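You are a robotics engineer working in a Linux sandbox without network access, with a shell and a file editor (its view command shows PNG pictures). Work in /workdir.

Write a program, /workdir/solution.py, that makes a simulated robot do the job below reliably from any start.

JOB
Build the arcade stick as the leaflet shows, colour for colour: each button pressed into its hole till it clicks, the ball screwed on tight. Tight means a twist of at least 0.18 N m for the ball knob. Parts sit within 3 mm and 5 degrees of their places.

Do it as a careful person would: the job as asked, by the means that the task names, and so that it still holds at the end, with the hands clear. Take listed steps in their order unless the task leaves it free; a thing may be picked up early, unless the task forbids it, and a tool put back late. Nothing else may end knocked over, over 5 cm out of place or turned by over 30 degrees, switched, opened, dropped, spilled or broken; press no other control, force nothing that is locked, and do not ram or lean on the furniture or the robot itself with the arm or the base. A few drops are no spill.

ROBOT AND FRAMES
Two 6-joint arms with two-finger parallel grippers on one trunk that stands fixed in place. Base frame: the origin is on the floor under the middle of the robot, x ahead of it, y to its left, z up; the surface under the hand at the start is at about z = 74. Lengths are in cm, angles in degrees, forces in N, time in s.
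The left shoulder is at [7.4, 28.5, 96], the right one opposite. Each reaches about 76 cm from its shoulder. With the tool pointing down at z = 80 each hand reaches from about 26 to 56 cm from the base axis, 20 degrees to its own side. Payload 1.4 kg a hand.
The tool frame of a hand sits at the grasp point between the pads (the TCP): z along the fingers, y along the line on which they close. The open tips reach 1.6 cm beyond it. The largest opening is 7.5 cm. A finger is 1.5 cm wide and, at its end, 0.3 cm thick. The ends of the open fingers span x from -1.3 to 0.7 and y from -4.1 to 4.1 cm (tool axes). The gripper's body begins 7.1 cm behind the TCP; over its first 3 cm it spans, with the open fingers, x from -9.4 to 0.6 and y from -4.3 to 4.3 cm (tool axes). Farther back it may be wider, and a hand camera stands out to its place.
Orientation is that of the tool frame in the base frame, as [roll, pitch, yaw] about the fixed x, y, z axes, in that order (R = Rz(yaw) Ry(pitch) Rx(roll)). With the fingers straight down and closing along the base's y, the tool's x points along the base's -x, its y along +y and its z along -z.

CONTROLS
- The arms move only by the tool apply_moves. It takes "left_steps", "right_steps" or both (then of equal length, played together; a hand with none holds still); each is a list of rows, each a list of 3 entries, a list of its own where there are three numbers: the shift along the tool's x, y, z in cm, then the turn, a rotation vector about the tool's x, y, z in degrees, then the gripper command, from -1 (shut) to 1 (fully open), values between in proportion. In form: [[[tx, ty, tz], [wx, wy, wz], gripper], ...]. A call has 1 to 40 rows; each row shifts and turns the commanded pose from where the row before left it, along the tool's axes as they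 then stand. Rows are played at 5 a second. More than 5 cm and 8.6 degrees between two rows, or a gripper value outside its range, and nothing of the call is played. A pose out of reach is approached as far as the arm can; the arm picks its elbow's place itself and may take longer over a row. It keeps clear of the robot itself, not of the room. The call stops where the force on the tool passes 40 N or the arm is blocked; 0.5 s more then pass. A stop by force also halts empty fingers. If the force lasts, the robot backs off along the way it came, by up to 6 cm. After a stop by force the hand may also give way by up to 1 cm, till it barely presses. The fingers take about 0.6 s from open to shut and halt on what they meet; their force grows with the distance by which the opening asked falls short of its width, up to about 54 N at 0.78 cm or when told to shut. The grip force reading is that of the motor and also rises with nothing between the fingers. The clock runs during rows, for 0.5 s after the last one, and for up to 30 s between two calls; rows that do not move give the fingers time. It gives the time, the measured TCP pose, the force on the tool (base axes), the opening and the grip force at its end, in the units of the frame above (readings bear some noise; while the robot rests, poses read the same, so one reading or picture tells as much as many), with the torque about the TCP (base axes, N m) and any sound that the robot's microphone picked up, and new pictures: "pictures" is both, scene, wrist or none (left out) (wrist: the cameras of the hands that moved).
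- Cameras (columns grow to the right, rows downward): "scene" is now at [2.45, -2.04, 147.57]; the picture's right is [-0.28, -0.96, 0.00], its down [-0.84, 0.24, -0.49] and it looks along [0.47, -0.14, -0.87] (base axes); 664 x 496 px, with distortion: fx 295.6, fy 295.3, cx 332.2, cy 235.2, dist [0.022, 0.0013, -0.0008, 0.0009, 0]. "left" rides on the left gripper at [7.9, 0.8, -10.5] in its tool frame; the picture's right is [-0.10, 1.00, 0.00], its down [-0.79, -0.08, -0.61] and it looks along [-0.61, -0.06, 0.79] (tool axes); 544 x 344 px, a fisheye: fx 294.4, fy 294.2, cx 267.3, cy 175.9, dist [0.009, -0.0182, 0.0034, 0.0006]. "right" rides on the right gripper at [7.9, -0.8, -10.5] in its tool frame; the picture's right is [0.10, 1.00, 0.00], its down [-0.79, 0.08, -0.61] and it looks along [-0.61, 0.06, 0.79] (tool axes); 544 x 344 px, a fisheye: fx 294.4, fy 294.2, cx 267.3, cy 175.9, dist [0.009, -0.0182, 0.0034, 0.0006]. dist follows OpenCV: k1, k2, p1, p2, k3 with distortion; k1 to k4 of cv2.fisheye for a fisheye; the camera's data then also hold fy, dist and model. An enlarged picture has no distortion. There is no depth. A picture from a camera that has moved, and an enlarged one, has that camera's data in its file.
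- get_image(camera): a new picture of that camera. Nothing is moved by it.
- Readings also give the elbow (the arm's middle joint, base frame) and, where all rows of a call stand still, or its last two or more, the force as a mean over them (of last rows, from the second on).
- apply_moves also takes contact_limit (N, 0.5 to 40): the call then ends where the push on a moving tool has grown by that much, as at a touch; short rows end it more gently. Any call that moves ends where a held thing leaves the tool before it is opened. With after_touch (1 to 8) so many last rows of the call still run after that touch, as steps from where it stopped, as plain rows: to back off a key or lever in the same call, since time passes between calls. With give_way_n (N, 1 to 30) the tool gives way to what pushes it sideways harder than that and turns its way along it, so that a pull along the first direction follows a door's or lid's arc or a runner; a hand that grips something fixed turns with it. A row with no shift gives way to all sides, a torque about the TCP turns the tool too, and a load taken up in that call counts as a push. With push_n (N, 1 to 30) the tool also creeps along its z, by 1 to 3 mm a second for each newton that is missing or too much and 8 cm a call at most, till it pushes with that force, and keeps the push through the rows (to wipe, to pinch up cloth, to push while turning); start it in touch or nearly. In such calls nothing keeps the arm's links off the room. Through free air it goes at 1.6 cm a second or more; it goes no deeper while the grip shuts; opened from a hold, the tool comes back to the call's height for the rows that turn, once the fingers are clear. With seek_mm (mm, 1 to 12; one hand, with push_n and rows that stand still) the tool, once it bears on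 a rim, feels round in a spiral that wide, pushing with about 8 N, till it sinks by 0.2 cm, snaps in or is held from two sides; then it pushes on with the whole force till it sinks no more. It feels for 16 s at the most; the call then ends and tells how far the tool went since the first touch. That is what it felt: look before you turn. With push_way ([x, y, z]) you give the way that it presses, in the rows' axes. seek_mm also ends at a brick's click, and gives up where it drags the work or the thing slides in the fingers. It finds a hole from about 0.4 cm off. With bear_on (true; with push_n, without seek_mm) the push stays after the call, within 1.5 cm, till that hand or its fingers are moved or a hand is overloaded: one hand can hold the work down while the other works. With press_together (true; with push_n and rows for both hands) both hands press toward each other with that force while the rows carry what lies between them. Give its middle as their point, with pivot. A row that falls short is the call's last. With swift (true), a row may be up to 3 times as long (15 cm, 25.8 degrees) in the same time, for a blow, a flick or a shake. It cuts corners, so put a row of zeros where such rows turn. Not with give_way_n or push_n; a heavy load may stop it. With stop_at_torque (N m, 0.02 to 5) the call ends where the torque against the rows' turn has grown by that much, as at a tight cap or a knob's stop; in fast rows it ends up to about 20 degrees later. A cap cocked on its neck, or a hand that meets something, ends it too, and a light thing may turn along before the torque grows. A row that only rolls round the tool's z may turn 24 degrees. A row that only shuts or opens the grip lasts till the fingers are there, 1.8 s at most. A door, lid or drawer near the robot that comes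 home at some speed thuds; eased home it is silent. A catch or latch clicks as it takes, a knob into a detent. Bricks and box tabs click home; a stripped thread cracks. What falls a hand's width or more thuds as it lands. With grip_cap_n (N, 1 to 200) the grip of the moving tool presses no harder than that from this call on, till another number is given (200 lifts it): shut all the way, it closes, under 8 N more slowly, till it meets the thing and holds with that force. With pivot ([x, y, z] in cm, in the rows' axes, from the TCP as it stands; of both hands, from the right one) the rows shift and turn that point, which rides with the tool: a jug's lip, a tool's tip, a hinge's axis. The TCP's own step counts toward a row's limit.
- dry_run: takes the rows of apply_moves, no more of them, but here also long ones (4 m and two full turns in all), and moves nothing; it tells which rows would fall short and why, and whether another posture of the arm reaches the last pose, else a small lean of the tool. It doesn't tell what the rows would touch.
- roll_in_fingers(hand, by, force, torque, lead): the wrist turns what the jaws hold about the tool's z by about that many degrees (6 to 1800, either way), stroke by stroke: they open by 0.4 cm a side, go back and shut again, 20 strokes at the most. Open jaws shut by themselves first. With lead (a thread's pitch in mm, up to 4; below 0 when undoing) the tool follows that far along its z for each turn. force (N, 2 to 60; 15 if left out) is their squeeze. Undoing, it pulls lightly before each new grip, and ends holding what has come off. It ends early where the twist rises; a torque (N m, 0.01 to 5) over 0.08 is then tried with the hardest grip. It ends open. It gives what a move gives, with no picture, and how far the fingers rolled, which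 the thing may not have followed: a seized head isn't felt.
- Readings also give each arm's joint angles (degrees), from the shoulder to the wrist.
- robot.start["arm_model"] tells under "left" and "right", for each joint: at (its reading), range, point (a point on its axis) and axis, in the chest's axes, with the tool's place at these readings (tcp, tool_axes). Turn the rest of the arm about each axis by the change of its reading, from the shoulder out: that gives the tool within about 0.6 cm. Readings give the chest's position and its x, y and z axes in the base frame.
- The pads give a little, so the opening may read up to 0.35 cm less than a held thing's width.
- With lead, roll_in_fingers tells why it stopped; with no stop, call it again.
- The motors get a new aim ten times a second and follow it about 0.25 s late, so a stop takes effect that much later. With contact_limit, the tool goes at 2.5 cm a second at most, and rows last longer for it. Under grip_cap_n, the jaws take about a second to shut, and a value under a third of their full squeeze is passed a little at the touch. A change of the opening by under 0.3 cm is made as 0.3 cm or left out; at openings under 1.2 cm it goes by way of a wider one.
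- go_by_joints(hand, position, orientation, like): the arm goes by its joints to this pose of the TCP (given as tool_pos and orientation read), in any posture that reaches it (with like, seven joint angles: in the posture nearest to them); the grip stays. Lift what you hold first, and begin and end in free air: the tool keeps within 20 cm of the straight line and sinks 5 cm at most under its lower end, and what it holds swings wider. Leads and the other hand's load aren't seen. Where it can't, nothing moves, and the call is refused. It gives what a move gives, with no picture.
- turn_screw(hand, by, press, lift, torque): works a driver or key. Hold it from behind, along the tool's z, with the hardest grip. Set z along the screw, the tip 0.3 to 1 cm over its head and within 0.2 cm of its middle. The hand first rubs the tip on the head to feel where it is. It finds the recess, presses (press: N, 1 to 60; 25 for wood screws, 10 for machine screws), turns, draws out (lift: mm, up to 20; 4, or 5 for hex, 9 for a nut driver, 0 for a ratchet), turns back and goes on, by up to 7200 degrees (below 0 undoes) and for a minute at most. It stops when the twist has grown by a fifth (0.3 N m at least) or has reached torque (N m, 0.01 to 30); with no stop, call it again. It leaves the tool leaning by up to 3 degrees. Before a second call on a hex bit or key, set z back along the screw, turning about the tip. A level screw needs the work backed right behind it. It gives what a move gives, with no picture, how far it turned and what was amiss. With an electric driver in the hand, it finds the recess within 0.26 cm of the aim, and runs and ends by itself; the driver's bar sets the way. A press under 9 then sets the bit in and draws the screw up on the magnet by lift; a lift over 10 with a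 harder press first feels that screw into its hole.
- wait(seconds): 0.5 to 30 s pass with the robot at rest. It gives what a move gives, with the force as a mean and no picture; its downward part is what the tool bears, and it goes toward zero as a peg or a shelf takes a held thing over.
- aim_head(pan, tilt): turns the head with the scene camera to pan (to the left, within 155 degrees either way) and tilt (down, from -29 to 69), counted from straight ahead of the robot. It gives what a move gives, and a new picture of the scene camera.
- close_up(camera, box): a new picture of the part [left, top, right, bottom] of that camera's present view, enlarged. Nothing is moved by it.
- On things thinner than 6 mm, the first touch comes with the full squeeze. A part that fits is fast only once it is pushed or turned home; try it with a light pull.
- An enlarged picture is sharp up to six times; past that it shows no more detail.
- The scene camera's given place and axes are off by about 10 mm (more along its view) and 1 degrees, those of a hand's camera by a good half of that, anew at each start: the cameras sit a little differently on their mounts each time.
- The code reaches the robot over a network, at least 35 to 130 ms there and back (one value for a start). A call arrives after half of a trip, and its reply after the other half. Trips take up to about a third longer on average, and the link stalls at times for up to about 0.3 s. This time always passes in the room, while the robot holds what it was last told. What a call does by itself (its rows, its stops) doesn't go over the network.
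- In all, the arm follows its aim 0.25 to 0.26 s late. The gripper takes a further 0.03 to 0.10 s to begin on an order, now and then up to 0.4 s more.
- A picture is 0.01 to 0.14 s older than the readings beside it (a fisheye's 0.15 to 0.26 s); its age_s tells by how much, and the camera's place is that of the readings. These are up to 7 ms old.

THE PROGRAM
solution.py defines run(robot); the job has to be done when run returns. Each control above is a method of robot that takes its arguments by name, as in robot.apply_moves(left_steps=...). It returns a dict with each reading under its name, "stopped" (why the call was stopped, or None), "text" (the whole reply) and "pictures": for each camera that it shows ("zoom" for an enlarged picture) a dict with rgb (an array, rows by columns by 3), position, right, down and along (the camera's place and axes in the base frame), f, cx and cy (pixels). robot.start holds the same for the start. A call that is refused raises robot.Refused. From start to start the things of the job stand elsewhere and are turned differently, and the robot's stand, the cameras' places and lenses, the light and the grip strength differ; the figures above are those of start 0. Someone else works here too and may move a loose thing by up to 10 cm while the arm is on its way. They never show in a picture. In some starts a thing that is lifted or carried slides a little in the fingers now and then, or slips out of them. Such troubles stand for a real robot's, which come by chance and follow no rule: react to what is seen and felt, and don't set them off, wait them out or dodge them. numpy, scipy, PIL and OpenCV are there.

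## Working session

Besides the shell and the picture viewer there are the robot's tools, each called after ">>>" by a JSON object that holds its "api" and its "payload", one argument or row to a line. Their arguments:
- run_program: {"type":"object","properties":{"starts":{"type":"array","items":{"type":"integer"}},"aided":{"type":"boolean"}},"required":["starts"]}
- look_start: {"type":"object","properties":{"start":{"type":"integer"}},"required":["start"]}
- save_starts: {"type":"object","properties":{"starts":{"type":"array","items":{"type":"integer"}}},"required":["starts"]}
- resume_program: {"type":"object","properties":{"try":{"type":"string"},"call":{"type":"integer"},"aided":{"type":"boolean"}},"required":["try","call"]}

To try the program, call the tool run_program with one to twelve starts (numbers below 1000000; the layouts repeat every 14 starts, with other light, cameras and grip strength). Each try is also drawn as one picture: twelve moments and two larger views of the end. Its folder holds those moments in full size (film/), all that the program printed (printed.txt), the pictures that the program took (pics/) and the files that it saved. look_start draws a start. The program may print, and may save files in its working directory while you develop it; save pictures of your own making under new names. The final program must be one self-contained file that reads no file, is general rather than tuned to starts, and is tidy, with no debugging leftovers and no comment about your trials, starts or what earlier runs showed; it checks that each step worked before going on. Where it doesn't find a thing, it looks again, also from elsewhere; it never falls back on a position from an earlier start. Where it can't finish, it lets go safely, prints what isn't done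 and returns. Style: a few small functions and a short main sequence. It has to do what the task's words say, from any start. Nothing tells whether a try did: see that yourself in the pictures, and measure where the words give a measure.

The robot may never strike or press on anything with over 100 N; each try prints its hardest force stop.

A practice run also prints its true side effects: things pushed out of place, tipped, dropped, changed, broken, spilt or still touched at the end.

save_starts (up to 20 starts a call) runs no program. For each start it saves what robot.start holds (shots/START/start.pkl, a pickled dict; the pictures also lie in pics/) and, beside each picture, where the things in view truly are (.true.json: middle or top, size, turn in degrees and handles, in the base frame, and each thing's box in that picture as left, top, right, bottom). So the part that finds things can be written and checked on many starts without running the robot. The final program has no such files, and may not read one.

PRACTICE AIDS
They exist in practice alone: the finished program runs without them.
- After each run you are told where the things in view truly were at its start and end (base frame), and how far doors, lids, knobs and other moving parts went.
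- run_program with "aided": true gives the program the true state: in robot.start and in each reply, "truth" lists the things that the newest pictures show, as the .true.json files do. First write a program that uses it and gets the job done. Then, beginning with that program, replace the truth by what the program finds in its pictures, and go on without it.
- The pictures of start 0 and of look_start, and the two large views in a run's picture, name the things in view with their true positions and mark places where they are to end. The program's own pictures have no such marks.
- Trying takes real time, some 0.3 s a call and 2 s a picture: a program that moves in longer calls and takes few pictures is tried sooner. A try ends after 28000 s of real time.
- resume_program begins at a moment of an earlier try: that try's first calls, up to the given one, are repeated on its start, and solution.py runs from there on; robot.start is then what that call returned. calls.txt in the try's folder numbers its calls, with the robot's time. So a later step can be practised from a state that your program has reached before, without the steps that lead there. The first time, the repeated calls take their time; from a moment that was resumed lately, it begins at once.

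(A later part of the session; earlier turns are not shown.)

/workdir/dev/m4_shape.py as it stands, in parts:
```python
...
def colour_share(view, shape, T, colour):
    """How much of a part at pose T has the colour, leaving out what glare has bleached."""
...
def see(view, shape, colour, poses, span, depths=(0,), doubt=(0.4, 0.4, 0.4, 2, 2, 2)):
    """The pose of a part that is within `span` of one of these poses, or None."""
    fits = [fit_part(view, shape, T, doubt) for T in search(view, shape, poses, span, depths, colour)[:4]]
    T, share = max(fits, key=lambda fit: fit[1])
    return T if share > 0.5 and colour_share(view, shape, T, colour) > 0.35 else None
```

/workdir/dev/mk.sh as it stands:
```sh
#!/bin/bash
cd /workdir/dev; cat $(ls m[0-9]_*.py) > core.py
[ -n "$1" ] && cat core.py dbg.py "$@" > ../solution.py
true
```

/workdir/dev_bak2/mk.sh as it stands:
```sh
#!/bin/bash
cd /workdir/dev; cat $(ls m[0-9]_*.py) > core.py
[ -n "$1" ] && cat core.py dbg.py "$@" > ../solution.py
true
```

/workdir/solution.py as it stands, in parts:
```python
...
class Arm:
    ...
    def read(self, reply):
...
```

```bash
cd /workdir/dev; cat m7_hand.py
```

```text
# ---------------------------------------------------------------- using a hand's camera

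def calibrate(arm):
    """Learns from pictures of the panel where the hand's camera truly is."""
    toward = heading_of(-arm.base[:3, 3])
    for swing, lean, distance in ((0, 25, 30), (-35, 25, 26), (0, 15, 42), (35, 25, 26), (30, 45, 20),
                                  (0, 45, 17), (-30, 45, 20), (0, 40, 42)):
        T = tool_pose(np.zeros(3), toward + swing, lean)
        sight = turn(UP * (toward + swing)) @ turn([0, 70 - lean, 0])[:, 0]
        poses = [shifted(T, -d * sight - (T @ arm.mount)[:3, 3]) for d in range(distance, 60)]
        reachable = [q for q in arm.joints(np.array(poses)) if leeway(q) > 3]
        if reachable:
            arm.play(reachable[:1])
            view = arm.look(np.zeros(3), 32 if distance < 40 else 22)
            swing_to_panel(view, 5.25 if arm.sightings else 12)
            if fit_panel(view) > 300:
                arm.learn(view)
    if len(arm.sightings) < 4:
        raise Trouble(f"the {arm.side} hand's camera did not find the case")


def find_fingers(arm):
    """Learns where the fingertips are in the camera's view, with the table behind them."""
    for heading in (0, 20, -20):
        arm.play([backward(tool_pose(np.array([26.0, 0, -4]), heading, 0))])
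        T = np.eye(4)
        for width, span, depths in ((0, 1.5, (0,)), (6, 0, np.arange(-2, 2, 0.1))):
            arm.set_grip(width)
            view = arm.look(apply(arm.tool, UP * 1.2), 17)
            view.T, tips = arm.mount, Fingertips(arm.width)
            T, share = fit_part(view, tips, search(view, tips, [T], span, depths)[0], (0.2, 0.2, 0.2, 0.3, 0.3, 0.3))
        if share > 0.7:
            arm.mount = inv(T) @ arm.mount
            return
    raise Trouble(f"the {arm.side} fingertips were not seen")


def find_panel(arm, point):
    """Corrects the arm's pose by the panel's marks about a point; tells whether they were found."""
    view = arm.look(point, 32)
    believed = view.T
    slide_to_panel(view, 1.2)
    found = fit_panel(view, (0.4, 1.0), (8, 5, 3, 2.5)) > 80
    if found:
        arm.offset = view.T @ inv(believed) @ arm.offset
    return found


def find_part(arm, part, span):
    """Corrects the arm's pose by the sight of a part."""
    view = arm.look(part.middle, 17)
    T = see(view, part.shape, part.colour, [part.T], span, (-0.5, 0, 0.5), (0.4, 0.4, 0.4, 0.5, 0.5, 8))
    if T is None:
        raise Trouble(f"the {part} is not where it was")
    arm.offset = part.T @ inv(T) @ arm.offset


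def find_hold(arm, part):
    """Measures how the part sits in the fingers; tells whether that is about as was thought."""
    shape = part.shape
    view = arm.look(apply(arm.tool @ arm.hold, UP * shape.height / 2), 14)
    view.jaws, pinch = (arm.tool, arm.width), pose(UP * HOLDS[shape][1])
    tilts = (0,) if shape is BALL else (0, -8, 8, -16, 16)
    guesses = [arm.tool @ pinch @ pose(R=turn([0, tilt, 0])) @ inv(pinch) @ arm.hold for tilt in tilts]
    T = see(view, shape, part.colour, guesses, 0.7, np.linspace(-0.6, 0.6, 5), (0.4,) * 3 + (0.1 if shape is BALL else 4,) * 3)
    if T is None or abs((inv(arm.tool) @ T)[1, 3]) > 0.3:
        raise Trouble(f"the {part} is not properly in the fingers")
    change, arm.hold = to_vector(inv(arm.tool @ arm.hold) @ T), inv(arm.tool) @ T
    return np.linalg.norm(change[:3]) < 0.7 and np.linalg.norm(change[3:]) < 6


# ---------------------------------------------------------------- handling parts

def pick(arm, part, hold):
    """Takes a part so that it has this pose in the tool's frame."""
    grasp, width = part.T @ inv(hold), 2 * part.shape.radius
    arm.set_grip(width + PICK_ROOM)
    arm.travel(shifted(grasp, 4 * UP))
    find_part(arm, part, 1.5)
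    arm.move(shifted(grasp, 0.5 * UP))
    arm.settle(grasp, 0.25)
    find_part(arm, part, 0.5)
    arm.settle(grasp, (0.2, 0.2, 0.15))
    hold = inv(arm.tool) @ part.T
    arm.set_grip(0, grip_cap_n=25)
    if abs(arm.width + 0.15 - width) > 0.3:
        arm.set_grip(width + PICK_ROOM)
        raise Trouble(f"the fingers missed the {part}")
    arm.hold = shifted(hold, (0, -apply(hold, UP * HOLDS[part.shape][0])[1], 0))


def feel_down(arm, goal, widest):
    """Lowers the held part's foot to a goal, wiggling where it catches; tells whether it got there."""
    slack, free = arm.sent - arm.q, arm.borne
    radius, error = 0.0, goal - (arm.tool @ arm.hold)[:3, 3]
    for _ in range(60):
        pushing = arm.borne - free > 5.5
        step = np.r_[np.clip(0.7 * error[:2], -0.2, 0.2), 0 if pushing else -0.25]
        arm.nudge(*[step + radius * level(a) for a in range(0, 361, 90) if radius], step)
        before, error = error, goal - (arm.tool @ arm.hold)[:3, 3]
        radius = radius + 0.1 if pushing and error[2] < before[2] + 0.1 else max(radius - 0.1, 0)
        if error[2] > -0.1 or radius > widest:
            break
    arm.play([arm.q + slack])
    return error[2] > -0.1


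def release(arm, width):
    arm.set_grip(width)
    arm.hold = None
    arm.move(shifted(arm.tool, 3 * UP))


def put_down(arm, part, T):
    """Sets the held part down at a pose, by feel."""
    arm.travel(shifted(T @ inv(arm.hold), 1.5 * UP))
    arm.settle(shifted(T @ inv(arm.hold), UP), 0.3)
    feel_down(arm, T[:3, 3] - 1.5 * UP, 0)
    release(arm, 2 * part.shape.radius + PICK_ROOM)


def insert(arm, part, seat, posts):
    """Puts the held part into its hole or onto the shaft."""
    (mouth, deep, _), width = LEVELS[part.shape], 2 * part.shape.radius + SEAT_ROOM
    for _ in range(4):
        T = best_spin(arm, pose(seat + UP * deep), arm.hold, width, posts)
        hover = max(mouth + 1.8 - deep, 3.5 - (T @ inv(arm.hold) @ arm.mount)[2, 3])
        arm.travel(shifted(T @ inv(arm.hold), UP * hover))
        if not find_panel(arm, seat + UP * mouth):
            raise Trouble("the case is not where it was")
        if not find_hold(arm, part):
            continue
        over = shifted(T @ inv(arm.hold), UP * (mouth + 0.7 - deep))
        arm.move(over)
        arm.settle(over, (0.15, 0.15, 0.3))
        if arm.camera[2, 3] > 2.5:
            find_panel(arm, seat + UP * mouth)
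        if feel_down(arm, T[:3, 3], 1.05):
            release(arm, width)
            return
    raise Trouble(f"the {part} would not go in")


def press(arms, hole, posts):
    """Presses a button with the shut fingers, harder and harder till it clicks."""
    tip = pose((-0.45, 0, -1.6))
    tools = np.array([tool_pose(hole + UP, a, lean) @ tip for a in range(-90, 90, 5) for lean in range(0, 70, 2)])
    costs = np.array([awkwardness(arm, tools, 0, posts) + 4 * tools[:, 2, 2] for arm in arms])
    if np.isinf(costs.min()):
        raise Trouble("no hand can press the button")
    arm, T = arms[costs.min(1).argmin()], tools[costs.min(0).argmin()]
    arm.set_grip(0, grip_cap_n=200)
    arm.travel(shifted(T, UP * max(1.5, 3.5 - (T @ arm.mount)[2, 3])))
    if not find_panel(arm, hole):
        raise Trouble("the case is not where it was")
    arm.move(shifted(T, 0.4 * UP))
    arm.settle(shifted(T, 0.2 * UP), (0.2, 0.2, 0.3))
    q = arm.joints(T) + arm.sent - arm.q
    for force in range(6, 27, 2):
        arm.play([q + wind_up(q, -force * UP)] * 3)
        if "snap" in arm.sounds:
            break
    arm.play([q], pace=2)


def widest_stroke(arms, posts):
    """The arm and the tool's poses for the longest clockwise turn of the ball."""
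    strokes = []
    for arm, lean in itertools.product(arms, range(24, 57, 4)):
        tools = np.array([tool_pose(STICK + UP * 4.1, a, lean, HOLDS[BALL][1]) for a in range(120, -121, -5)])
        usable = np.flatnonzero(awkwardness(arm, tools, 4.8, posts) < 4.5)
        for run in np.split(usable, np.flatnonzero(np.diff(usable) > 1) + 1):
            spare = max(len(run) - 19, 0) // 2
            strokes.append((min(len(run), 19) - lean / 8, arm, tools[run[spare:spare + 19]]))
    _, arm, tools = max(strokes, key=lambda stroke: stroke[0])
    if len(tools) < 3:
        raise Trouble("no hand can turn the ball")
    return arm, tools


def screw(arms, ball, posts):
    """Turns the ball, stroke by stroke, till it resists and the pads slip on it."""
    arm, tools = widest_stroke(arms, posts)
    tools = shifted(tools, ball.T[:3, 3] + UP * (HOLDS[BALL][0] - 4.1) - STICK)
    arm.set_grip(4.8)
    arm.travel(shifted(tools[0], 3 * UP))
    twists = []
    for stroke in range(9 * 72 // (len(tools) - 1)):
        if stroke == 0:
            find_part(arm, ball, 1.2)
        arm.move(*(tools[::-1] if stroke else tools[:1]))
        arm.settle(tools[0], 0.25)
        if stroke % 4 == 0:
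            find_part(arm, ball, 0.5)
            arm.settle(tools[0], 0.25)
        slack = arm.sent - arm.q
        arm.set_grip(0, grip_cap_n=25)
        if abs(arm.width - 3.33) < 0.3:
            arm.play(arm.joints(shifted(tools[1:], -0.5 * UP)) + slack, pace=4)
        twists.append(arm.twist)
        arm.set_grip(4.8)
        if stroke > 3 and min(twists[-2:]) > np.median(twists) + 0.2:
            return
    raise Trouble("the ball did not get tight")
```

```bash
cd /workdir/dev; cat m8_job.py; cat dbg.py; cat full.py
```

```text
# ---------------------------------------------------------------- the job

class Job:
    def __init__(self, robot):
        self.arms = [Arm(robot, side) for side in ("left", "right")]
        for arm in self.arms:
            arm.play([arm.parking])
        self.head, self.fitted, self.posts = Head(robot), [], FIXTURES

    def step_back(self):
        """Parks the arms and finds the case anew; gives a close view of it."""
        for arm in self.arms:
            arm.park()
        view = self.head.find_case(min(len(self.fitted), len(HOLES)))
        case = inv(self.head.to_case)
        for arm in self.arms:
            arm.base = inv(pose(case[:3, 3], turn(UP * heading_of(case[:3, 0])))) @ arm.shoulder
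        return view

    def prepare(self):
        """Gets to know the hands; gives the buttons' colours."""
        self.step_back()
        colours = self.head.read_leaflet()
        for arm in self.arms:
            calibrate(arm)
            find_fingers(arm)
            arm.park()
        return colours

    def find(self, shape, colour):
        """The loose parts of this kind. Notes what stands in the hands' way."""
        for eye in (self.head, *self.arms):
            blobs = [(tint, point) for tint, point in survey(eye)
                     if all(np.linalg.norm((point - part.middle)[:2]) > 2.4 for part in self.fitted)]
            if eye is self.head:
                self.posts = (FIXTURES + [(*point[:2], 1.9, point[2] + 1.4) for _, point in blobs]
                              + [(*part.middle[:2], radius, top) for part in self.fitted[:len(HOLES)]
                                 for radius, top in ((1.6, 0.25), (1.2, 0.75))])
            parts = [inspect(eye, shape, colour, point) for tint, point in blobs if tint == colour]
            if any(parts):
                return [part for part in parts if part]
        self.head.turn()
        raise Trouble(f"no loose {colour} {shape.name} is in sight")

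    def seated(self, shape, colour, seat):
        """The part as it sits in its hole or on the shaft, or None."""
        view, (_, deep, home) = self.step_back(), LEVELS[shape]
        poses = [pose(seat + UP * z) for z in np.arange(home, deep + 0.3, 0.1)]
        T = see(view, shape, colour, poses, 0, doubt=(0.03, 0.03, 0.3, 1, 1, 1))
        return None if T is None else Part(shape, colour, T)

    def carry(self, shape, colour, seat):
        """Carries a part to its seat, or a stage nearer. If that fails, it puts the part back."""
        parts = self.find(shape, colour)
        arm, hold, T, stop, part = plan(self.arms, parts, seat, self.posts)
        part = Part(shape, colour, T)
        pick(arm, part, hold)
        try:
            if stop is None:
                insert(arm, part, seat, apart_from(part, self.posts))
            else:
                put_down(arm, part, best_spin(arm, stop, arm.hold, 2 * shape.radius + PICK_ROOM, apart_from(part, self.posts)))
        except Trouble:
            if arm.width > shape.radius:
                put_down(arm, part, T)
            raise

    def bring(self, shape, colour, seat):
        """Gets a part into its hole or onto the shaft."""
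        for _ in range(10):
            try:
                part = self.seated(shape, colour, seat)
                if part:
                    return part
                self.carry(shape, colour, seat)
            except Trouble as trouble:
                print(f"{trouble}; trying again")
        raise Trouble(f"the {colour} {shape.name} could not be fitted")

    def fit_button(self, colour, hole):
        for arm in self.arms:
            arm.sounds = ""
        for _ in range(4):
            part = self.bring(BUTTON, colour, hole)
            if any("snap" in arm.sounds for arm in self.arms):
                self.fitted.append(part)
                return
            try:
                press(self.arms, hole, self.posts)
            except Trouble as trouble:
                print(f"{trouble}; trying again")
        raise Trouble(f"the {part} did not click")

    def slip_on(self, shape, colour):
        part = self.bring(shape, colour, STICK)
        if part.T[2, 3] > LEVELS[shape][2] + 0.25:
            raise Trouble(f"the {part} did not go all the way down")
        self.fitted.append(part)

    def fit_ball(self, colour):
        screw(self.arms, self.bring(BALL, colour, STICK), self.posts)
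        ball = self.seated(BALL, colour, STICK)
        if not ball or ball.T[2, 3] > LEVELS[BALL][2] + 0.2:
            raise Trouble("the ball is not screwed all the way down")
        self.fitted.append(ball)


def run(robot):
    job = Job(robot)
    try:
        for colour, hole in zip(job.prepare(), HOLES):
            job.fit_button(colour, hole)
        job.slip_on(SLEEVE, "blue")
        job.slip_on(WASHER, "orange")
        job.fit_ball("blue")
        print("The arcade stick is built.")
    except Trouble as trouble:
        print(f"Not finished: {trouble}. Fitted so far: {', '.join(map(str, job.fitted)) or 'nothing'}.")
        for arm in job.arms:
            arm.park()


# ---- debugging
import pickle,traceback,time,builtins,os
np.set_printoptions(precision=2,suppress=True,linewidth=220)
LOG=[];_f=None;G={'n':0,'t':0,'C':None,'last':None}
def say(*a):
    global _f
    if _f is None: _f=open('dbg.txt','w')
    builtins.print(*a,file=_f,flush=True)
def print(*a):
    builtins.print(*a);say('>>>',*a)
def keep(tag,view=None,**kw):
    if view is not None:
        kw.update(rgb=view.rgb.astype(np.uint8),f=view.f,centre=view.centre,T=view.T.copy(),jaws=view.jaws)
    LOG.append(tag)
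    pickle.dump(dict(tag=tag,**kw),open(f'k{len(LOG):03d}_{tag}.pkl','wb'));return len(LOG)
def notes(r): return [l for l in r['text'].split('\n') if not l.startswith(('left_','right_','left joints','right joints','chest','head','t:'))]
class Spy:
    def __init__(s,r): s.r=r;s.start=r.start;s.Refused=r.Refused
    def __getattr__(s,name):
        def f(**kw):
            r=getattr(s.r,name)(**kw);G['n']+=1;G['t']=r.get('t',G['t'])
            if 'truth' in r: G['last']=r['truth']
            if name not in('get_image','aim_head','close_up'):
                n=[l[:200] for l in notes(r) if not l.startswith('stops so far')]
                if n: say('   !!',G['n'],name,n)
            return r
        return f
def true(name,near):
    if not G['last'] or G['C'] is None: return ''
    c=[t for t in G['last'] if 'case' in t['name']]
    if c: G['C']=pose(np.r_[c[0]['centre'][:2],80],turn(UP*(c[0]['yaw']+90)))
    L=[(apply(inv(G['C']),t['centre']),t.get('tilt'),t.get('yaw')) for t in G['last'] if name in t['name']]
    return min(L,key=lambda t:np.linalg.norm(t[0]-near)) if L else ''
def wrap(name,before=None,after=None,owner=None):
    f=getattr(owner,name) if owner else globals()[name]
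    def g(*a,**k):
        if before: before(*a,**k)
        r=f(*a,**k)
        if after: after(r,*a,**k)
        return r
    setattr(owner,name,g) if owner else globals().__setitem__(name,g)
def st(a): return f'tool {a.tool[:3,3]} dq {a.sent-a.q} F {a.reply[a.side+"_force"]} w {a.width} {a.reply[a.side+"_grasp_force"]}'
FITS=[]
wrap('fit_part',after=lambda r,*a:FITS.append(r))
def _see(r,view,shape,colour,poses,*a,**k):
    T,share=max(FITS,key=lambda f:f[1]);m=apply(T,UP*shape.height/2);import sys;who=sys._getframe(2).f_code.co_name
    n=keep(who,view,P=T,shape=shape.name,colour=colour,poses=poses,a=a,k=k)
    say(f'    k{n} {who} {colour} {shape.name}','OK' if r is not None else 'none',f'{share:.2f} {colour_share(view,shape,T,colour):.2f}',m,'d',m-apply(poses[0],UP*shape.height/2),f'tilt {angle(T[:3,2],UP):.1f}',true(shape.name,m))
wrap('see',before=lambda *a,**k:FITS.clear(),after=_see)
def _fp0(view,*a): G['T']=view.T
def _fp(r,view,*a):
    import sys;who=sys._getframe(2).f_code.co_name;n=keep(who,view) if who=='find_panel' or r<300 else 0
    if who!='calibrate' or r<320: say(f'    k{n} {who} marks',r,'cam z',round(view.T[2,3],1),to_vector(view.T@inv(G['T'])) if who=='find_case' else '')
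wrap('fit_panel',before=_fp0,after=_fp)
wrap('find_panel',after=lambda r,a,p:say('      offset',apply(a.offset,p)-p,to_vector(a.offset)[3:]))
wrap('survey',after=lambda r,eye:say('    survey',*[f'{c[0]}({p[0]:.0f},{p[1]:.0f})' for c,p in r]))
wrap('plan',after=lambda r,*a:say('  plan',r[0].side,'lean',round(angle(inv(r[1])[:3,2],-UP)),'from',r[2][:3,3],'to',None if r[3] is None else (r[3][:3,3],r[3][:3,2])))
wrap('pick',after=lambda r,a,*x:say('    picked',st(a)))
def _fd0(a,goal,w): G['fd']=(a,goal,[],a.borne)
def _fd(r,a,goal,w): say('    feel',r,'foot',(a.tool@a.hold)[:3,3]-goal,'|',*G['fd'][2]);G['fd']=None
wrap('feel_down',before=_fd0,after=_fd)
def _nd(r,a,*s):
    if G.get('fd'):
        e=(a.tool@a.hold)[:3,3]-G['fd'][1];G['fd'][2].append(f'{e[2]:.1f}{"w" if len(s)>1 else ""}({10*np.hypot(*e[:2]):.1f},{a.borne-G["fd"][3]:.0f})')
    G['nudges']=G.get('nudges',0)+1
wrap('nudge',after=_nd,owner=Arm)
def _s0(*a): G['nudges']=0
def _s1(r,a,T,tol):
    if G['nudges']>7: say('      settle',G['nudges'],T[:3,3]-a.tool[:3,3])
wrap('settle',before=_s0,after=_s1,owner=Arm)
def _wu(r,q,f): G['force']=-f[2]
wrap('wind_up',after=_wu)
def _pl(r,a,path,*x,**k):
    if G.get('force'): G.setdefault('pr',[]).append(f'{G["force"]:.0f}:{a.borne:.0f}{apply(a.tool,(.45,0,1.6)).round(1)}');G['force']=0;G['pa']=a
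    if k.get('pace')==4: say('    stroke',a.twist,st(a))
wrap('play',after=_pl,owner=Arm)
def _pr(r,arms,hole,posts): say('  press',G['pa'].side,round(angle(G['pa'].tool[:3,2],-UP)),hole,*G.pop('pr'))
wrap('press',after=_pr)
wrap('widest_stroke',after=lambda r,*a:say('  stroke',r[0].side,len(r[1]),round(angle(r[1][0][:3,2],-UP))))
def _ck(j,shape,colour,seat):
    say(f'== {colour} {shape.name} {seat} call {G["n"]} t {G["t"]} wall {time.time()-G["w"]:.0f}')
    skip=('robot','reply','lens','aims')
    pickle.dump(dict(n=G['n'],C=G['C'],arms=[{k:v for k,v in vars(a).items() if k not in skip} for a in j.arms],to_case=j.head.to_case,
        lens={k:v for k,v in j.head.lens.items()},fitted=[(p.shape.name,p.colour,p.T) for p in j.fitted],posts=j.posts,colours=G['colours']),open(f'ck{G["n"]}.pkl','wb'))
wrap('bring',before=_ck,owner=Job)
def _pp(r,j):
    G['colours']=r;say('leaflet',r,'case',inv(j.head.to_case)[:3,3])
    for a in j.arms: say(' ',a.side,len(a.sightings),a.errors[:6])
wrap('prepare',after=_pp,owner=Job)
def resume(robot,f):
    d=pickle.load(open('/workdir/runs/'+f,'rb'));j=Job.__new__(Job);j.arms=[];G.update(n=d['n'],C=d['C'],colours=d['colours'])
    for v in d['arms']:
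        a=Arm.__new__(Arm);a.__dict__.update(v);a.robot=robot;a.lens=robot.get_image(camera=a.side)['pictures'][a.side];a.read(robot.wait(seconds=.5));j.arms.append(a)
    h=j.head=Head.__new__(Head);h.robot=robot;h.to_case=d['to_case'];h.lens=d['lens'];h.aims=itertools.cycle(((-20,45),(20,45),(0,60),(0,50)))
    j.fitted=[Part(globals()[n.upper()],c,T) for n,c,T in d['fitted']];j.posts=d['posts'];return j
def rest_of(j,upto=11):
    steps=[lambda c=c,h=h:j.fit_button(c,h) for c,h in zip(G['colours'],HOLES)]+[lambda:j.slip_on(SLEEVE,'blue'),lambda:j.slip_on(WASHER,'orange'),lambda:j.fit_ball('blue')]
    for s in steps[len(j.fitted):upto]: s()
    print('done')
main=run
def run(robot):
    G['w']=time.time();c=[t for t in robot.start.get('truth',[]) if 'case' in t['name']]
    if c: G['C']=pose(np.r_[c[0]['centre'][:2],80],turn(UP*(c[0]['yaw']+90)))
    try: main(Spy(robot))
    except Exception: print(traceback.format_exc())
    say('end call',G['n'],'t',G['t'],'wall',round(time.time()-G['w']))
```

```bash
cd /workdir; grep -h -E "k[0-9]+ (inspect|find_part|find_hold|seated)" runs/020_start*/dbg.txt runs/021_start5/dbg.txt | awk '{print $2,$3,$4,$5,$6,$7}' | sort | awk '{k=$1" "$2" "$3" "$4; a[k]=a[k]" "$5"/"$6} END{for(k in a) print k":"a[k]}' | sort | cut -c1-260; cat runs/021_start5/dbg.txt | tail -30 | cut -c1-250
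```

```text
find_hold blue sleeve OK: 0.98/0.81
find_hold green button OK: 0.72/0.71 0.74/0.73
find_hold red button OK: 0.70/0.92 0.72/0.73 0.75/0.88
find_hold white button OK: 0.67/1.00 0.75/0.97
find_hold yellow button OK: 0.69/0.95 0.78/0.96 0.83/0.84
find_part blue sleeve OK: 0.89/0.76 0.91/0.76
find_part green button OK: 0.72/0.57 0.81/0.53 0.84/0.61 0.89/0.70
find_part orange washer none: 0.98/0.05 0.98/0.06 0.98/0.17 0.98/0.18 0.98/0.19 0.98/0.20 0.98/0.21 0.98/0.21 0.98/0.23 0.99/0.06
find_part red button OK: 0.77/0.60 0.79/0.59 0.82/0.73 0.86/0.75 0.86/0.81 0.89/0.71
find_part white button OK: 0.81/1.00 0.83/0.99 0.84/0.99 0.87/0.99
find_part yellow button OK: 0.81/0.83 0.85/0.70 0.87/0.66 0.88/0.75 0.88/0.85 0.90/0.78
inspect blue sleeve OK: 0.87/0.88
inspect blue sleeve none: 0.36/0.94
inspect green button OK: 0.75/0.62 0.76/0.61 0.76/0.61 0.76/0.62 0.77/0.59 0.77/0.60 0.77/0.60 0.77/0.62 0.78/0.60 0.78/0.61 0.79/0.62 0.80/0.75 0.81/0.74 0.81/0.75 0.82/0.73 0.82/0.73 0.82/0.75 0.82/0.75 0.82/0.76 0.82/0.76 0.82/0.76 0.82/0.77 0.84/0.76
inspect orange washer OK: 0.73/0.95 0.74/0.95 0.74/0.95 0.74/0.95 0.75/0.95 0.75/0.95 0.75/0.95 0.75/0.95 0.75/0.97 0.77/0.96
inspect red button OK: 0.80/0.97 0.83/0.95 0.84/0.97 0.84/0.98 0.85/0.97
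inspect white button OK: 0.70/1.00 0.72/1.00 0.73/1.00
inspect yellow button OK: 0.77/0.89 0.80/0.73 0.82/0.92 0.82/0.92 0.84/0.99
seated blue sleeve OK: 0.83/0.73
seated blue sleeve none: 0.34/0.23
seated green button OK: 0.76/0.66 0.81/0.61 0.82/0.70 0.86/0.67
seated green button none: 0.40/0.00 0.42/0.00 0.42/0.00 0.42/0.00 0.43/0.00 0.43/0.00 0.43/0.00 0.43/0.00 0.43/0.00 0.43/0.00 0.43/0.00 0.44/0.00
seated orange washer none: 0.23/0.00 0.23/0.00 0.24/0.00 0.24/0.00 0.24/0.00 0.24/0.00 0.24/0.00 0.24/0.00 0.25/0.00 0.26/0.00
seated red button OK: 0.75/0.96 0.77/0.99 0.78/0.97 0.81/0.95 0.82/0.97 0.83/0.92
seated red button none: 0.43/0.00 0.44/0.00 0.45/0.00
seated white button OK: 0.68/1.00 0.68/1.00 0.74/1.00 0.78/1.00
seated white button none: 0.40/0.35 0.41/0.31
seated yellow button OK: 0.74/1.00 0.75/0.91 0.77/0.95 0.82/0.88 0.82/0.92 0.82/0.97
seated yellow button none: 0.40/0.00 0.43/0.00 0.43/0.00
[ 38.37  19.72 110.54 -27.87  35.98  67.64]
[ 43.91  13.13 111.52 -23.02  30.56  -5.98]
every row is in reach
every row is in reach
every row is in reach
end call 12 t 23.4 wall 96
```

```bash
cd /workdir/dev; python3 - <<'E'
s=open('m4_shape.py').read()
s=s.replace('''    return T if share > 0.5 and colour_share(view, shape, T, colour) > 0.35 else None''','''    return T if share > 0.55 and colour_share(view, shape, T, colour) > (0.7 if colour == "white" else 0.3) else None''')
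open('m4_shape.py','w').write(s)
E
./mk.sh full.py; python3 -c "import ast;ast.parse(open('../solution.py').read())"
```

```text
(no output)
```

>>> {"api": "run_program", "payload": {
  "starts": [0,5,8,4],
  "aided": true
}}

```text
start 0: the program ran to its end; ended at 521 s after 326 calls; force stops 0; side effects: none; picture: runs/022_start0/film.png
truly, at the start (base frame, cm): arcade stick case middle [58.0, -12.0, 79.2], turned -90.0 degrees; shaft sleeve middle [39.8, 0.3, 75.3], turned -46.0 degrees; dust washer middle [51.2, 12.0, 75.8], turned -90.0 degrees; arcade button middle [52.1, -38.9, 76.3], turned -165.0 degrees; arcade button middle [32.5, -2.1, 75.4], turned -154.0 degrees; arcade button middle [35.3, -16.0, 75.4], turned 177.0 degrees; arcade button middle [32.7, -8.4, 75.4], turned -164.0 degrees; arcade button middle [43.4, -42.2, 75.4], turned -12.0 degrees; arcade button middle [32.9, 16.4, 75.4], turned -71.0 degrees; arcade button middle [31.0, 6.2, 75.4], turned 93.0 degrees; arcade button middle [34.7, -37.7, 75.4], turned 161.0 degrees; ball knob middle [35.6, -27.7, 75.7], turned -142.0 degrees; arcade stick work board middle [57.2, -12.0, 74.8], turned -90.0 degrees
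truly, at the end (base frame, cm): arcade stick case middle [58.0, -12.0, 79.2], turned -90.0 degrees; shaft sleeve middle [39.8, 0.3, 75.3], turned -46.0 degrees; dust washer middle [51.2, 12.0, 75.8], turned -90.0 degrees; arcade button middle [59.6, -11.2, 79.3], turned -143.0 degrees; arcade button middle [60.8, -14.8, 79.3], turned -161.0 degrees; arcade button middle [60.8, -18.5, 79.3], turned -156.0 degrees; arcade button middle [32.7, -8.4, 75.4], turned -164.0 degrees; arcade button middle [43.4, -42.2, 75.4], turned -12.0 degrees; arcade button middle [32.9, 16.4, 75.4], turned -71.0 degrees; arcade button middle [31.0, 6.2, 75.4], turned 93.0 degrees; arcade button middle [34.7, -37.7, 75.4], turned 161.0 degrees; ball knob middle [35.6, -27.7, 75.7], turned -142.0 degrees; teal t-shirt middle [60.2, 32.0, 75.1], its own corners (two of the hem, then the upper outer ends) [[44.5, 27.4, 74.9], [44.5, 36.6, 75.0], [54.7, 42.0, 75.0], [54.7, 21.9, 75.0]], the middle of its top edge [41.9, 32.0, 74.2], 28% lying open
the right arm was stopped: out of reach; trying again
the right arm was stopped: out of reach; trying again
the right arm was stopped: out of reach; trying again
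the right arm was stopped: out of reach; trying again
the right arm was stopped: out of reach; trying again
the right arm was stopped: out of reach; trying again
the right arm was stopped: out of reach; trying again
the right arm was stopped: out of reach; trying again
the right arm was stopped: out of reach; trying again
the right arm was stopped: out of reach; trying again
Not finished: the white button could not be fitted. Fitted so far: red button, yellow button, green button.

start 5: the program ran to its end; ended at 428 s after 241 calls; force stops 0; side effects: none; picture: runs/022_start5/film.png
truly, at the start (base frame, cm): arcade stick case middle [58.0, -2.0, 79.2], turned -90.0 degrees; shaft sleeve middle [31.5, 23.0, 75.3], turned 140.0 degrees; dust washer middle [51.2, 22.0, 75.8], turned -90.0 degrees; arcade button middle [33.8, -23.3, 75.4], turned 29.0 degrees; arcade button middle [35.3, -3.0, 75.4], turned 152.0 degrees; arcade button middle [30.6, 3.4, 75.4], turned 178.0 degrees; arcade button middle [29.3, 13.2, 75.4], turned 37.0 degrees; arcade button middle [37.8, -13.7, 75.4], turned -83.0 degrees; arcade button middle [44.0, 1.2, 76.3], turned -90.0 degrees; arcade button middle [45.1, 20.4, 76.3], turned 71.0 degrees; arcade button middle [30.8, -9.2, 75.4], turned 117.0 degrees; ball knob middle [51.1, -27.0, 76.6], turned 116.0 degrees; arcade stick work board middle [57.2, -2.0, 74.8], turned -90.0 degrees
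truly, at the end (base frame, cm): arcade stick case middle [58.0, -2.0, 79.2], turned -90.0 degrees; shaft sleeve middle [31.5, 23.0, 75.3], turned 140.0 degrees; dust washer middle [51.2, 22.0, 75.8], turned -90.0 degrees; arcade button middle [33.8, -23.3, 75.4], turned 29.0 degrees; arcade button middle [60.8, -4.8, 79.3], turned -169.0 degrees; arcade button middle [30.6, 3.4, 75.4], turned 178.0 degrees; arcade button middle [29.3, 13.2, 75.4], turned 37.0 degrees; arcade button middle [37.8, -13.7, 75.4], turned -83.0 degrees; arcade button middle [59.6, -1.2, 79.3], turned -60.0 degrees; arcade button middle [45.1, 20.4, 76.3], turned 71.0 degrees; arcade button middle [30.8, -9.2, 75.4], turned 117.0 degrees; ball knob middle [51.1, -27.0, 76.6], turned 116.0 degrees; teal t-shirt middle [60.2, 42.0, 75.1], its own corners (two of the hem, then the upper outer ends) [[44.5, 37.4, 74.9], [44.5, 46.6, 75.0], [54.7, 52.0, 75.0], [54.7, 31.9, 75.0]], the middle of its top edge [41.9, 42.0, 74.2], 28% lying open
the right arm was stopped: out of reach; trying again
the right arm was stopped: out of reach; trying again
the right arm was stopped: out of reach; trying again
the right arm was stopped: out of reach; trying again
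the right arm was stopped: out of reach; trying again
the right arm was stopped: out of reach; trying again
the right arm was stopped: out of reach; trying again
the right arm was stopped: out of reach; trying again
the right arm was stopped: out of reach; trying again
the right arm was stopped: out of reach; trying again
Not finished: the green button could not be fitted. Fitted so far: red button, yellow button.

start 8: the program ran to its end; ended at 233 s after 152 calls; force stops 0; side effects: none; picture: runs/022_start8/film.png
truly, at the start (base frame, cm): arcade stick case middle [68.0, 8.0, 79.2], turned -90.0 degrees; shaft sleeve middle [38.4, 18.6, 75.3], turned -154.0 degrees; dust washer middle [61.2, 32.0, 75.8], turned -90.0 degrees; arcade button middle [45.6, -2.3, 75.4], turned 81.0 degrees; arcade button middle [54.7, 34.1, 76.3], turned 90.0 degrees; arcade button middle [46.2, 5.3, 75.4], turned 60.0 degrees; arcade button middle [56.3, 27.1, 76.3], turned 0.0 degrees; arcade button middle [46.9, -20.0, 75.4], turned 112.0 degrees; arcade button middle [41.6, 12.2, 75.4], turned 68.0 degrees; arcade button middle [46.8, 21.1, 75.4], turned 48.0 degrees; arcade button middle [46.9, -9.5, 75.4], turned 59.0 degrees; ball knob middle [56.5, -17.5, 76.6], turned 174.0 degrees; arcade stick work board middle [67.2, 8.0, 74.8], turned -90.0 degrees
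truly, at the end (base frame, cm): arcade stick case middle [68.1, 8.0, 79.2], turned -90.0 degrees; shaft sleeve middle [38.4, 18.6, 75.3], turned -154.0 degrees; dust washer middle [61.2, 32.0, 75.8], turned -90.0 degrees; arcade button middle [69.6, 8.8, 79.4], turned 69.0 degrees; arcade button middle [54.7, 34.1, 76.3], turned 90.0 degrees; arcade button middle [46.2, 5.3, 75.4], turned 60.0 degrees; arcade button middle [56.3, 27.1, 76.3], turned 0.0 degrees; arcade button middle [46.9, -20.0, 75.4], turned 112.0 degrees; arcade button middle [41.6, 12.2, 75.4], turned 68.0 degrees; arcade button middle [46.8, 21.1, 75.4], turned 48.0 degrees; arcade button middle [46.9, -9.5, 75.4], turned 59.0 degrees; ball knob middle [56.5, -17.5, 76.6], turned 174.0 degrees
the left arm was stopped: stopped in row 3 (left hand): the arm was blocked (hand on something outside); the commanded pose is now the measured one; trying again
the left arm was stopped: stopped in row 3 (left hand): the arm was blocked (hand on something outside); the commanded pose is now the measured one; trying again
the left arm was stopped: stopped in row 3 (left hand): the arm was blocked (hand on something outside); the commanded pose is now the measured one; trying again
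the left arm was stopped: stopped in row 3 (left hand): the arm was blocked (hand on something outside); the commanded pose is now the measured one; trying again
Not finished: the red button did not click. Fitted so far: nothing.

start 4: the program ran to its end; ended at 516 s after 364 calls; force stops 0; side effects: none; picture: runs/022_start4/film.png
truly, at the start (base frame, cm): arcade stick case middle [58.0, -7.0, 79.2], turned -90.0 degrees; shaft sleeve middle [39.9, 18.6, 74.7], turned 90.0 degrees; dust washer middle [51.2, 17.0, 75.8], turned -90.0 degrees; arcade button middle [32.2, -18.6, 75.4], turned 30.0 degrees; arcade button middle [45.4, 18.0, 76.3], turned -14.0 degrees; arcade button middle [32.4, -5.4, 75.4], turned -102.0 degrees; arcade button middle [35.1, -11.7, 75.4], turned 171.0 degrees; arcade button middle [37.5, -27.8, 75.4], turned -28.0 degrees; arcade button middle [36.5, 4.0, 75.4], turned 122.0 degrees; arcade button middle [35.9, 16.1, 75.4], turned 140.0 degrees; arcade button middle [44.8, -29.7, 76.3], turned 55.0 degrees; ball knob middle [56.0, -31.0, 76.6], turned -121.0 degrees; arcade stick work board middle [57.2, -7.0, 74.8], turned -90.0 degrees; teal t-shirt middle [60.2, 37.0, 75.1], its own corners (two of the hem, then the upper outer ends) [[44.5, 32.4, 74.9], [44.5, 41.6, 75.0], [54.7, 47.0, 75.0], [54.7, 26.9, 75.0]], the middle of its top edge [41.9, 37.0, 74.2], 28% lying open
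truly, at the end (base frame, cm): arcade stick case middle [58.1, -7.0, 79.2], turned -90.0 degrees; shaft sleeve middle [39.9, 18.6, 74.7], turned 90.0 degrees; dust washer middle [51.2, 17.0, 75.8], turned -90.0 degrees; arcade button middle [32.2, -18.6, 75.4], turned 30.0 degrees; arcade button middle [45.5, 18.0, 76.3], turned -13.0 degrees; arcade button middle [60.9, -13.5, 79.3], turned -68.0 degrees; arcade button middle [35.1, -11.7, 75.4], turned 171.0 degrees; arcade button middle [29.9, -22.9, 75.4], turned -30.0 degrees; arcade button middle [59.7, -6.2, 79.3], turned 146.0 degrees; arcade button middle [60.1, -17.1, 79.3], turned 164.0 degrees; arcade button middle [60.9, -9.8, 79.3], turned 99.0 degrees; ball knob middle [56.1, -31.0, 76.6], turned -120.0 degrees; teal t-shirt middle [60.2, 37.0, 75.1], its own corners (two of the hem, then the upper outer ends) [[44.5, 32.4, 74.9], [44.5, 41.6, 75.0], [54.7, 47.0, 75.0], [54.7, 26.9, 75.0]], the middle of its top edge [41.9, 37.0, 74.2], 28% lying open
the green button is not where it was; trying again
the right arm was stopped: out of reach; trying again
the right arm was stopped: out of reach; trying again
the right arm was stopped: out of reach; trying again
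the right arm was stopped: out of reach; trying again
the right arm was stopped: out of reach; trying again
the right arm was stopped: out of reach; trying again
the right arm was stopped: out of reach; trying again
the right arm was stopped: out of reach; trying again
the right arm was stopped: out of reach; trying again
Not finished: the green button could not be fitted. Fitted so far: red button, yellow button, green button, white button.
```

```bash
cd /workdir; for s in 0 5 4; do echo "--- $s"; grep -n -m1 -B8 -A3 '!!.*reach' runs/022_start$s/dbg.txt | cut -c1-420; done; echo; cat runs/022_start8/dbg.txt | cut -c1-400 | head -60
```

```text
--- 0
80-== white button [  2.   -10.15   0.  ] call 217 t 288.8 wall 422
81-    k0 find_case marks 537 cam z 68.3 [-0.    0.    0.    0.01 -0.    0.  ]
82-    k34 seated white button none 0.40 0.35 [  1.98 -10.16  -0.47] d [-0.02 -0.01  0.03] tilt 0.7 (array([ 2.8, -6.5, -0.7]), 0, -156.0)
83-    survey r(-25,29) r(0,1) y(-23,-25) y(1,-2) g(-15,-29) g(1,-6) w(-27,18) w(-25,3) b(-22,-15) b(-19,12) o(-7,24)
84-    k35 inspect white button OK 0.76 1.00 [-27.26  18.2   -3.95] d [-0.63 -0.01  0.55] tilt 0.2 (array([-27. ,  18.2,  -4.6]), 0, 93.0)
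85-    k36 inspect white button OK 0.70 1.00 [-25.56   3.62  -3.93] d [-0.59  0.14  0.57] tilt 0.1 (array([-25.3,   3.6,  -4.6]), 0, -164.0)
86-  plan right lean 28 from [-27.07  18.24  -6.  ] to None
87-    k37 find_part white button OK 0.86 0.99 [-27.26  18.42  -4.26] d [-0.18  0.18  0.24] tilt 0.4 (array([-27. ,  18.2,  -4.6]), 0, 93.0)
88:   !! 228 apply_moves ["right hand out of reach, approached as far as the arm can: row 1 (row 1: the arm would meet the robot's body; short by 0.5 cm and 0.0 degrees)"]
89->>> the right arm was stopped: out of reach; trying again
90-    k0 find_case marks 538 cam z 68.3 [ 0. -0. -0. -0.  0. -0.]
91-    k38 seated white button none 0.40 0.35 [  1.99 -10.14  -0.47] d [-0.01  0.01  0.03] tilt 0.7 (array([ 2.8, -6.5, -0.7]), 0, -156.0)
--- 5
55-    k23 seated yellow button OK 0.81 0.98 [ 2.77 -2.85 -0.44] d [-0.03  0.    0.06] tilt 0.9 (array([ 2.8, -2.8, -0.7]), 0, -169.0)
56-== green button [ 2.8 -6.5  0. ] call 171 t 229.5 wall 340
57-    k0 find_case marks 560 cam z 69.5 [0. 0. 0. 0. 0. 0.]
58-    k24 seated green button none 0.43 0.00 [ 2.78 -6.49 -0.44] d [-0.02  0.01  0.06] tilt 0.9 (array([ 2.8, -2.8, -0.7]), 0, -169.0)
59-    survey r(-24,-21) r(0,1) y(-28,-7) y(-7,2) y(1,-3) g(-28,6) g(-20,-12) w(-28,15) w(-12,23) b(-26,25) b(-7,-25) o(-7,24)
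60-    k25 inspect green button OK 0.81 0.89 [-27.5    5.33  -4.28] d [ 0.18 -0.28  0.22] tilt 0.1 (array([-27.4,   5.4,  -4.6]), 0, 178.0)
61-    k26 inspect green button OK 0.76 0.86 [-20.32 -11.73  -4.29] d [ 0.14 -0.2   0.21] tilt 0.3 (array([-20.2, -11.7,  -4.6]), 0, -83.0)
62-  plan right lean 40 from [-27.42   5.35  -6.  ] to None
63:   !! 177 apply_moves ["right hand out of reach, approached as far as the arm can: row 37 (row 37: the arm would meet the robot's body; short by 0.5 cm and 0.0 degrees)"]
64->>> the right arm was stopped: out of reach; trying again
65-    k0 find_case marks 561 cam z 69.5 [ 0. -0. -0. -0. -0. -0.]
66-    k27 seated green button none 0.43 0.00 [ 2.78 -6.49 -0.44] d [-0.02  0.01  0.06] tilt 0.9 (array([ 2.8, -2.8, -0.7]), 0, -169.0)
--- 4
111-    k47 find_part green button none 0.16 0.00 [-20.19 -19.38  -3.07] d [0.45 1.46 1.43] tilt 0.7 (array([-28.2, -15.9,  -4.6]), 0, -30.0)
112->>> the green button is not where it was; trying again
113-    k0 find_case marks 523 cam z 69.0 [-0.   -0.    0.    0.01 -0.01  0.  ]
114-    k48 seated green button none 0.38 0.00 [-2.32  1.42 -0.44] d [-0.02  0.02  0.06] tilt 1.1 (array([ 1.6,  0.8, -0.7]), 0, 146.0)
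115-    survey r(-26,-11) r(-0,1) y(-13,25) y(1,-2) g(-29,-15) w(-23,-5) w(1,-10) b(-19,25) b(-2,-24)
116-    k49 inspect green button OK 0.84 0.83 [-28.3  -15.79  -4.24] d [ 0.43 -0.33  0.26] tilt 0.2 (array([-28.2, -15.9,  -4.6]), 0, -30.0)
117-  plan right lean 32 from [-28.2  -15.87  -6.  ] to None
118-    k50 find_part green button OK 0.86 0.78 [-28.26 -16.    -4.47] d [-0.06 -0.13  0.03] tilt 0.2 (array([-28.2, -15.9,  -4.6]), 0, -30.0)
119:   !! 312 apply_moves ["right hand out of reach, approached as far as the arm can: row 1 (row 1: the arm would meet the robot's body; short by 1.5 cm and 1.0 degrees)"]
120->>> the right arm was stopped: out of reach; trying again
121-    k0 find_case marks 522 cam z 69.0 [ 0.   -0.   -0.   -0.01 -0.01 -0.01]
122-    k51 seated green button none 0.41 0.00 [-2.32  1.41 -0.45] d [-0.02  0.01  0.05] tilt 1.0 (array([ 1.6,  0.8, -0.7]), 0, 146.0)

    k0 find_case marks 577 cam z 69.7 [-0.47 -0.02  0.56 -0.3  -0.02 -0.44]
leaflet ['red', 'yellow', 'green', 'white', 'green', 'red', 'white', 'yellow'] case [69.57  8.92 79.44]
  left 4 [ 0.29  0.21  0.    0.29  0.16 -1.26]
  right 4 [ 0.55  0.34  0.14  3.43 -0.45  4.74]
== red button [1.6 0.8 0. ] call 46 t 61.1 wall 89
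    k0 find_case marks 577 cam z 69.7 [ 0. -0. -0.  0. -0. -0.]
    k1 seated red button none 0.39 0.00 [ 1.59  0.82 -0.53] d [-0.01  0.02 -0.03] tilt 1.5 (array([-11.7,  19.1,  -3.7]), 0, 0.0)
    survey r(-27,4) r(-23,-10) y(-22,-17) y(-14,26) g(-22,-2) g(-22,-28) w(-21,13) w(-11,19) b(-30,11) b(-12,-25) o(-7,24)
    k2 inspect red button OK 0.80 0.98 [-26.51   4.15  -4.22] d [ 0.09 -0.13  0.28] tilt 0.0 (array([-26.4,   4.2,  -4.6]), 0, 68.0)
    k3 inspect red button OK 0.79 0.98 [-22.57 -10.3   -4.27] d [ 0.12 -0.15  0.23] tilt 0.1 (array([-22.4, -10.3,  -4.6]), 0, 81.0)
  plan left lean 52 from [-22.44 -10.31  -6.  ] to None
    k4 find_part red button OK 0.91 0.91 [-22.53 -10.51  -4.44] d [-0.09 -0.2   0.06] tilt 0.3 (array([-22.4, -10.3,  -4.6]), 0, 81.0)
    k5 find_part red button OK 0.78 0.70 [-22.44 -10.32  -4.53] d [-0.01 -0.01 -0.03] tilt 0.3 (array([-22.4, -10.3,  -4.6]), 0, 81.0)
    picked tool [-23.24 -10.33  -3.22] dq [ 0.26  0.4   0.47 -0.27  0.15  0.36] F [-0.7, -0.8, 2.2] w 3.19 20.7
    k6 find_panel marks 380 cam z 6.1 
      offset [-0.04  0.11  0.03] [-0.01  0.1  -0.03]
    k7 find_hold red button OK 0.76 0.78 [1.36 0.31 4.36] d [-0.07  0.02 -0.08] tilt 0.3 (array([1.3, 0.3, 4.2]), 0, 66.0)
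    k8 find_panel marks 390 cam z 3.9 
      offset [-0.05  0.06  0.02] [-0.03  0.12 -0.08]
    feel True foot [ 0.3  -0.12  0.03] | 1.4(0.7,-1) 1.4(2.1,-1) 0.7(0.3,-1) 0.8(0.7,-0) 0.7(0.9,0) 0.5(0.6,0) 0.5(0.9,2) 0.5(0.9,2) 0.5(1.3,4) 0.5(1.3,4) 0.4(1.4,5) 0.4(1.4,5) 0.4(1.5,5) 0.4(1.5,6) 0.4(1.6,5) 0.3w(1.8,5) 0.3(1.9,6) 0.3(1.9,6) 0.3w(1.7,4) 0.3w(1.7,4) 0.3w(1.9,5) 0.2(2.2,6) 0.3(2.1,6) 0.3w(2.2,4) 0.2w(2.1,5) 0.2w(2.2,6) 0.2(2.3,4) 0.2w(2.3,4) 0.2(2.2,5) 0.1(2.4,5) -0.2(1.8,3)
    k0 find_case marks 559 cam z 69.6 [-0.06  0.02 -0.    0.   -0.    0.02]
    k9 seated red button OK 0.55 0.95 [1.6  0.87 0.67] d [-0.    0.07  1.17] tilt 2.4 (array([1.5, 0.8, 0.5]), 8, 66.0)
    k10 find_panel marks 371 cam z 5.5 
      offset [-0.09 -0.06  0.05] [-0.03  0.13 -0.12]
   !! 118 apply_moves ['stopped in row 3 (left hand): the arm was blocked (hand on something outside); the commanded pose is now the measured one']
>>> the left arm was stopped: stopped in row 3 (left hand): the arm was blocked (hand on something outside); the commanded pose is now the measured one; trying again
== red button [1.6 0.8 0. ] call 118 t 154.1 wall 223
    k0 find_case marks 561 cam z 69.6 [-0.    0.    0.    0.01 -0.    0.  ]
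    k11 seated red button OK 0.79 0.97 [ 1.59  0.78 -0.35] d [-0.01 -0.02  0.15] tilt 0.6 (array([ 1.6,  0.8, -0.6]), 0, 69.0)
    k12 find_panel marks 396 cam z 5.0 
      offset [-0.07 -0.01  0.06] [-0.03  0.08 -0.09]
   !! 129 apply_moves ['stopped in row 3 (left hand): the arm was blocked (hand on something outside); the commanded pose is now the measured one']
>>> the left arm was stopped: stopped in row 3 (left hand): the arm was blocked (hand on something outside); the commanded pose is now the measured one; trying again
== red button [1.6 0.8 0. ] call 129 t 177.7 wall 251
    k0 find_case marks 560 cam z 69.6 [-0.  0.  0.  0. -0.  0.]
    k13 seated red button OK 0.79 0.98 [ 1.59  0.78 -0.36] d [-0.01 -0.02  0.14] tilt 0.6 (array([ 1.6,  0.8, -0.6]), 0, 69.0)
    k14 find_panel marks 390 cam z 5.1 
      offset [-0.04  0.02  0.04] [-0.05  0.1  -0.11]
   !! 140 apply_moves ['stopped in row 3 (left hand): the arm was blocked (hand on something outside); the commanded pose is now the measured one']
>>> the left arm was stopped: stopped in row 3 (left hand): the arm was blocked (hand on something outside); the commanded pose is now the measured one; trying again
== red button [1.6 0.8 0. ] call 140 t 201.5 wall 282
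    k0 find_case marks 561 cam z 69.6 [ 0. -0. -0. -0.  0. -0.]
    k15 seated red button OK 0.77 0.97 [ 1.58  0.79 -0.37] d [-0.02 -0.01  0.13] tilt 0.6 (array([ 1.6,  0.8, -0.6]), 0, 69.0)
    k16 find_panel marks 389 cam z 5.1 
      offset [-0.06  0.02  0.05] [-0.03  0.1  -0.07]
   !! 151 apply_moves ['stopped in row 3 (left hand): the arm was blocked (hand on something outside); the commanded pose is now the measured one']
>>> the left arm was stopped: stopped in row 3 (left hand): the arm was blocked (hand on something outside); the commanded pose is now the measured one; trying again
>>> Not finished: the red button did not click. Fitted so far: nothing.
end call 152 t 233.2 wall 330
```

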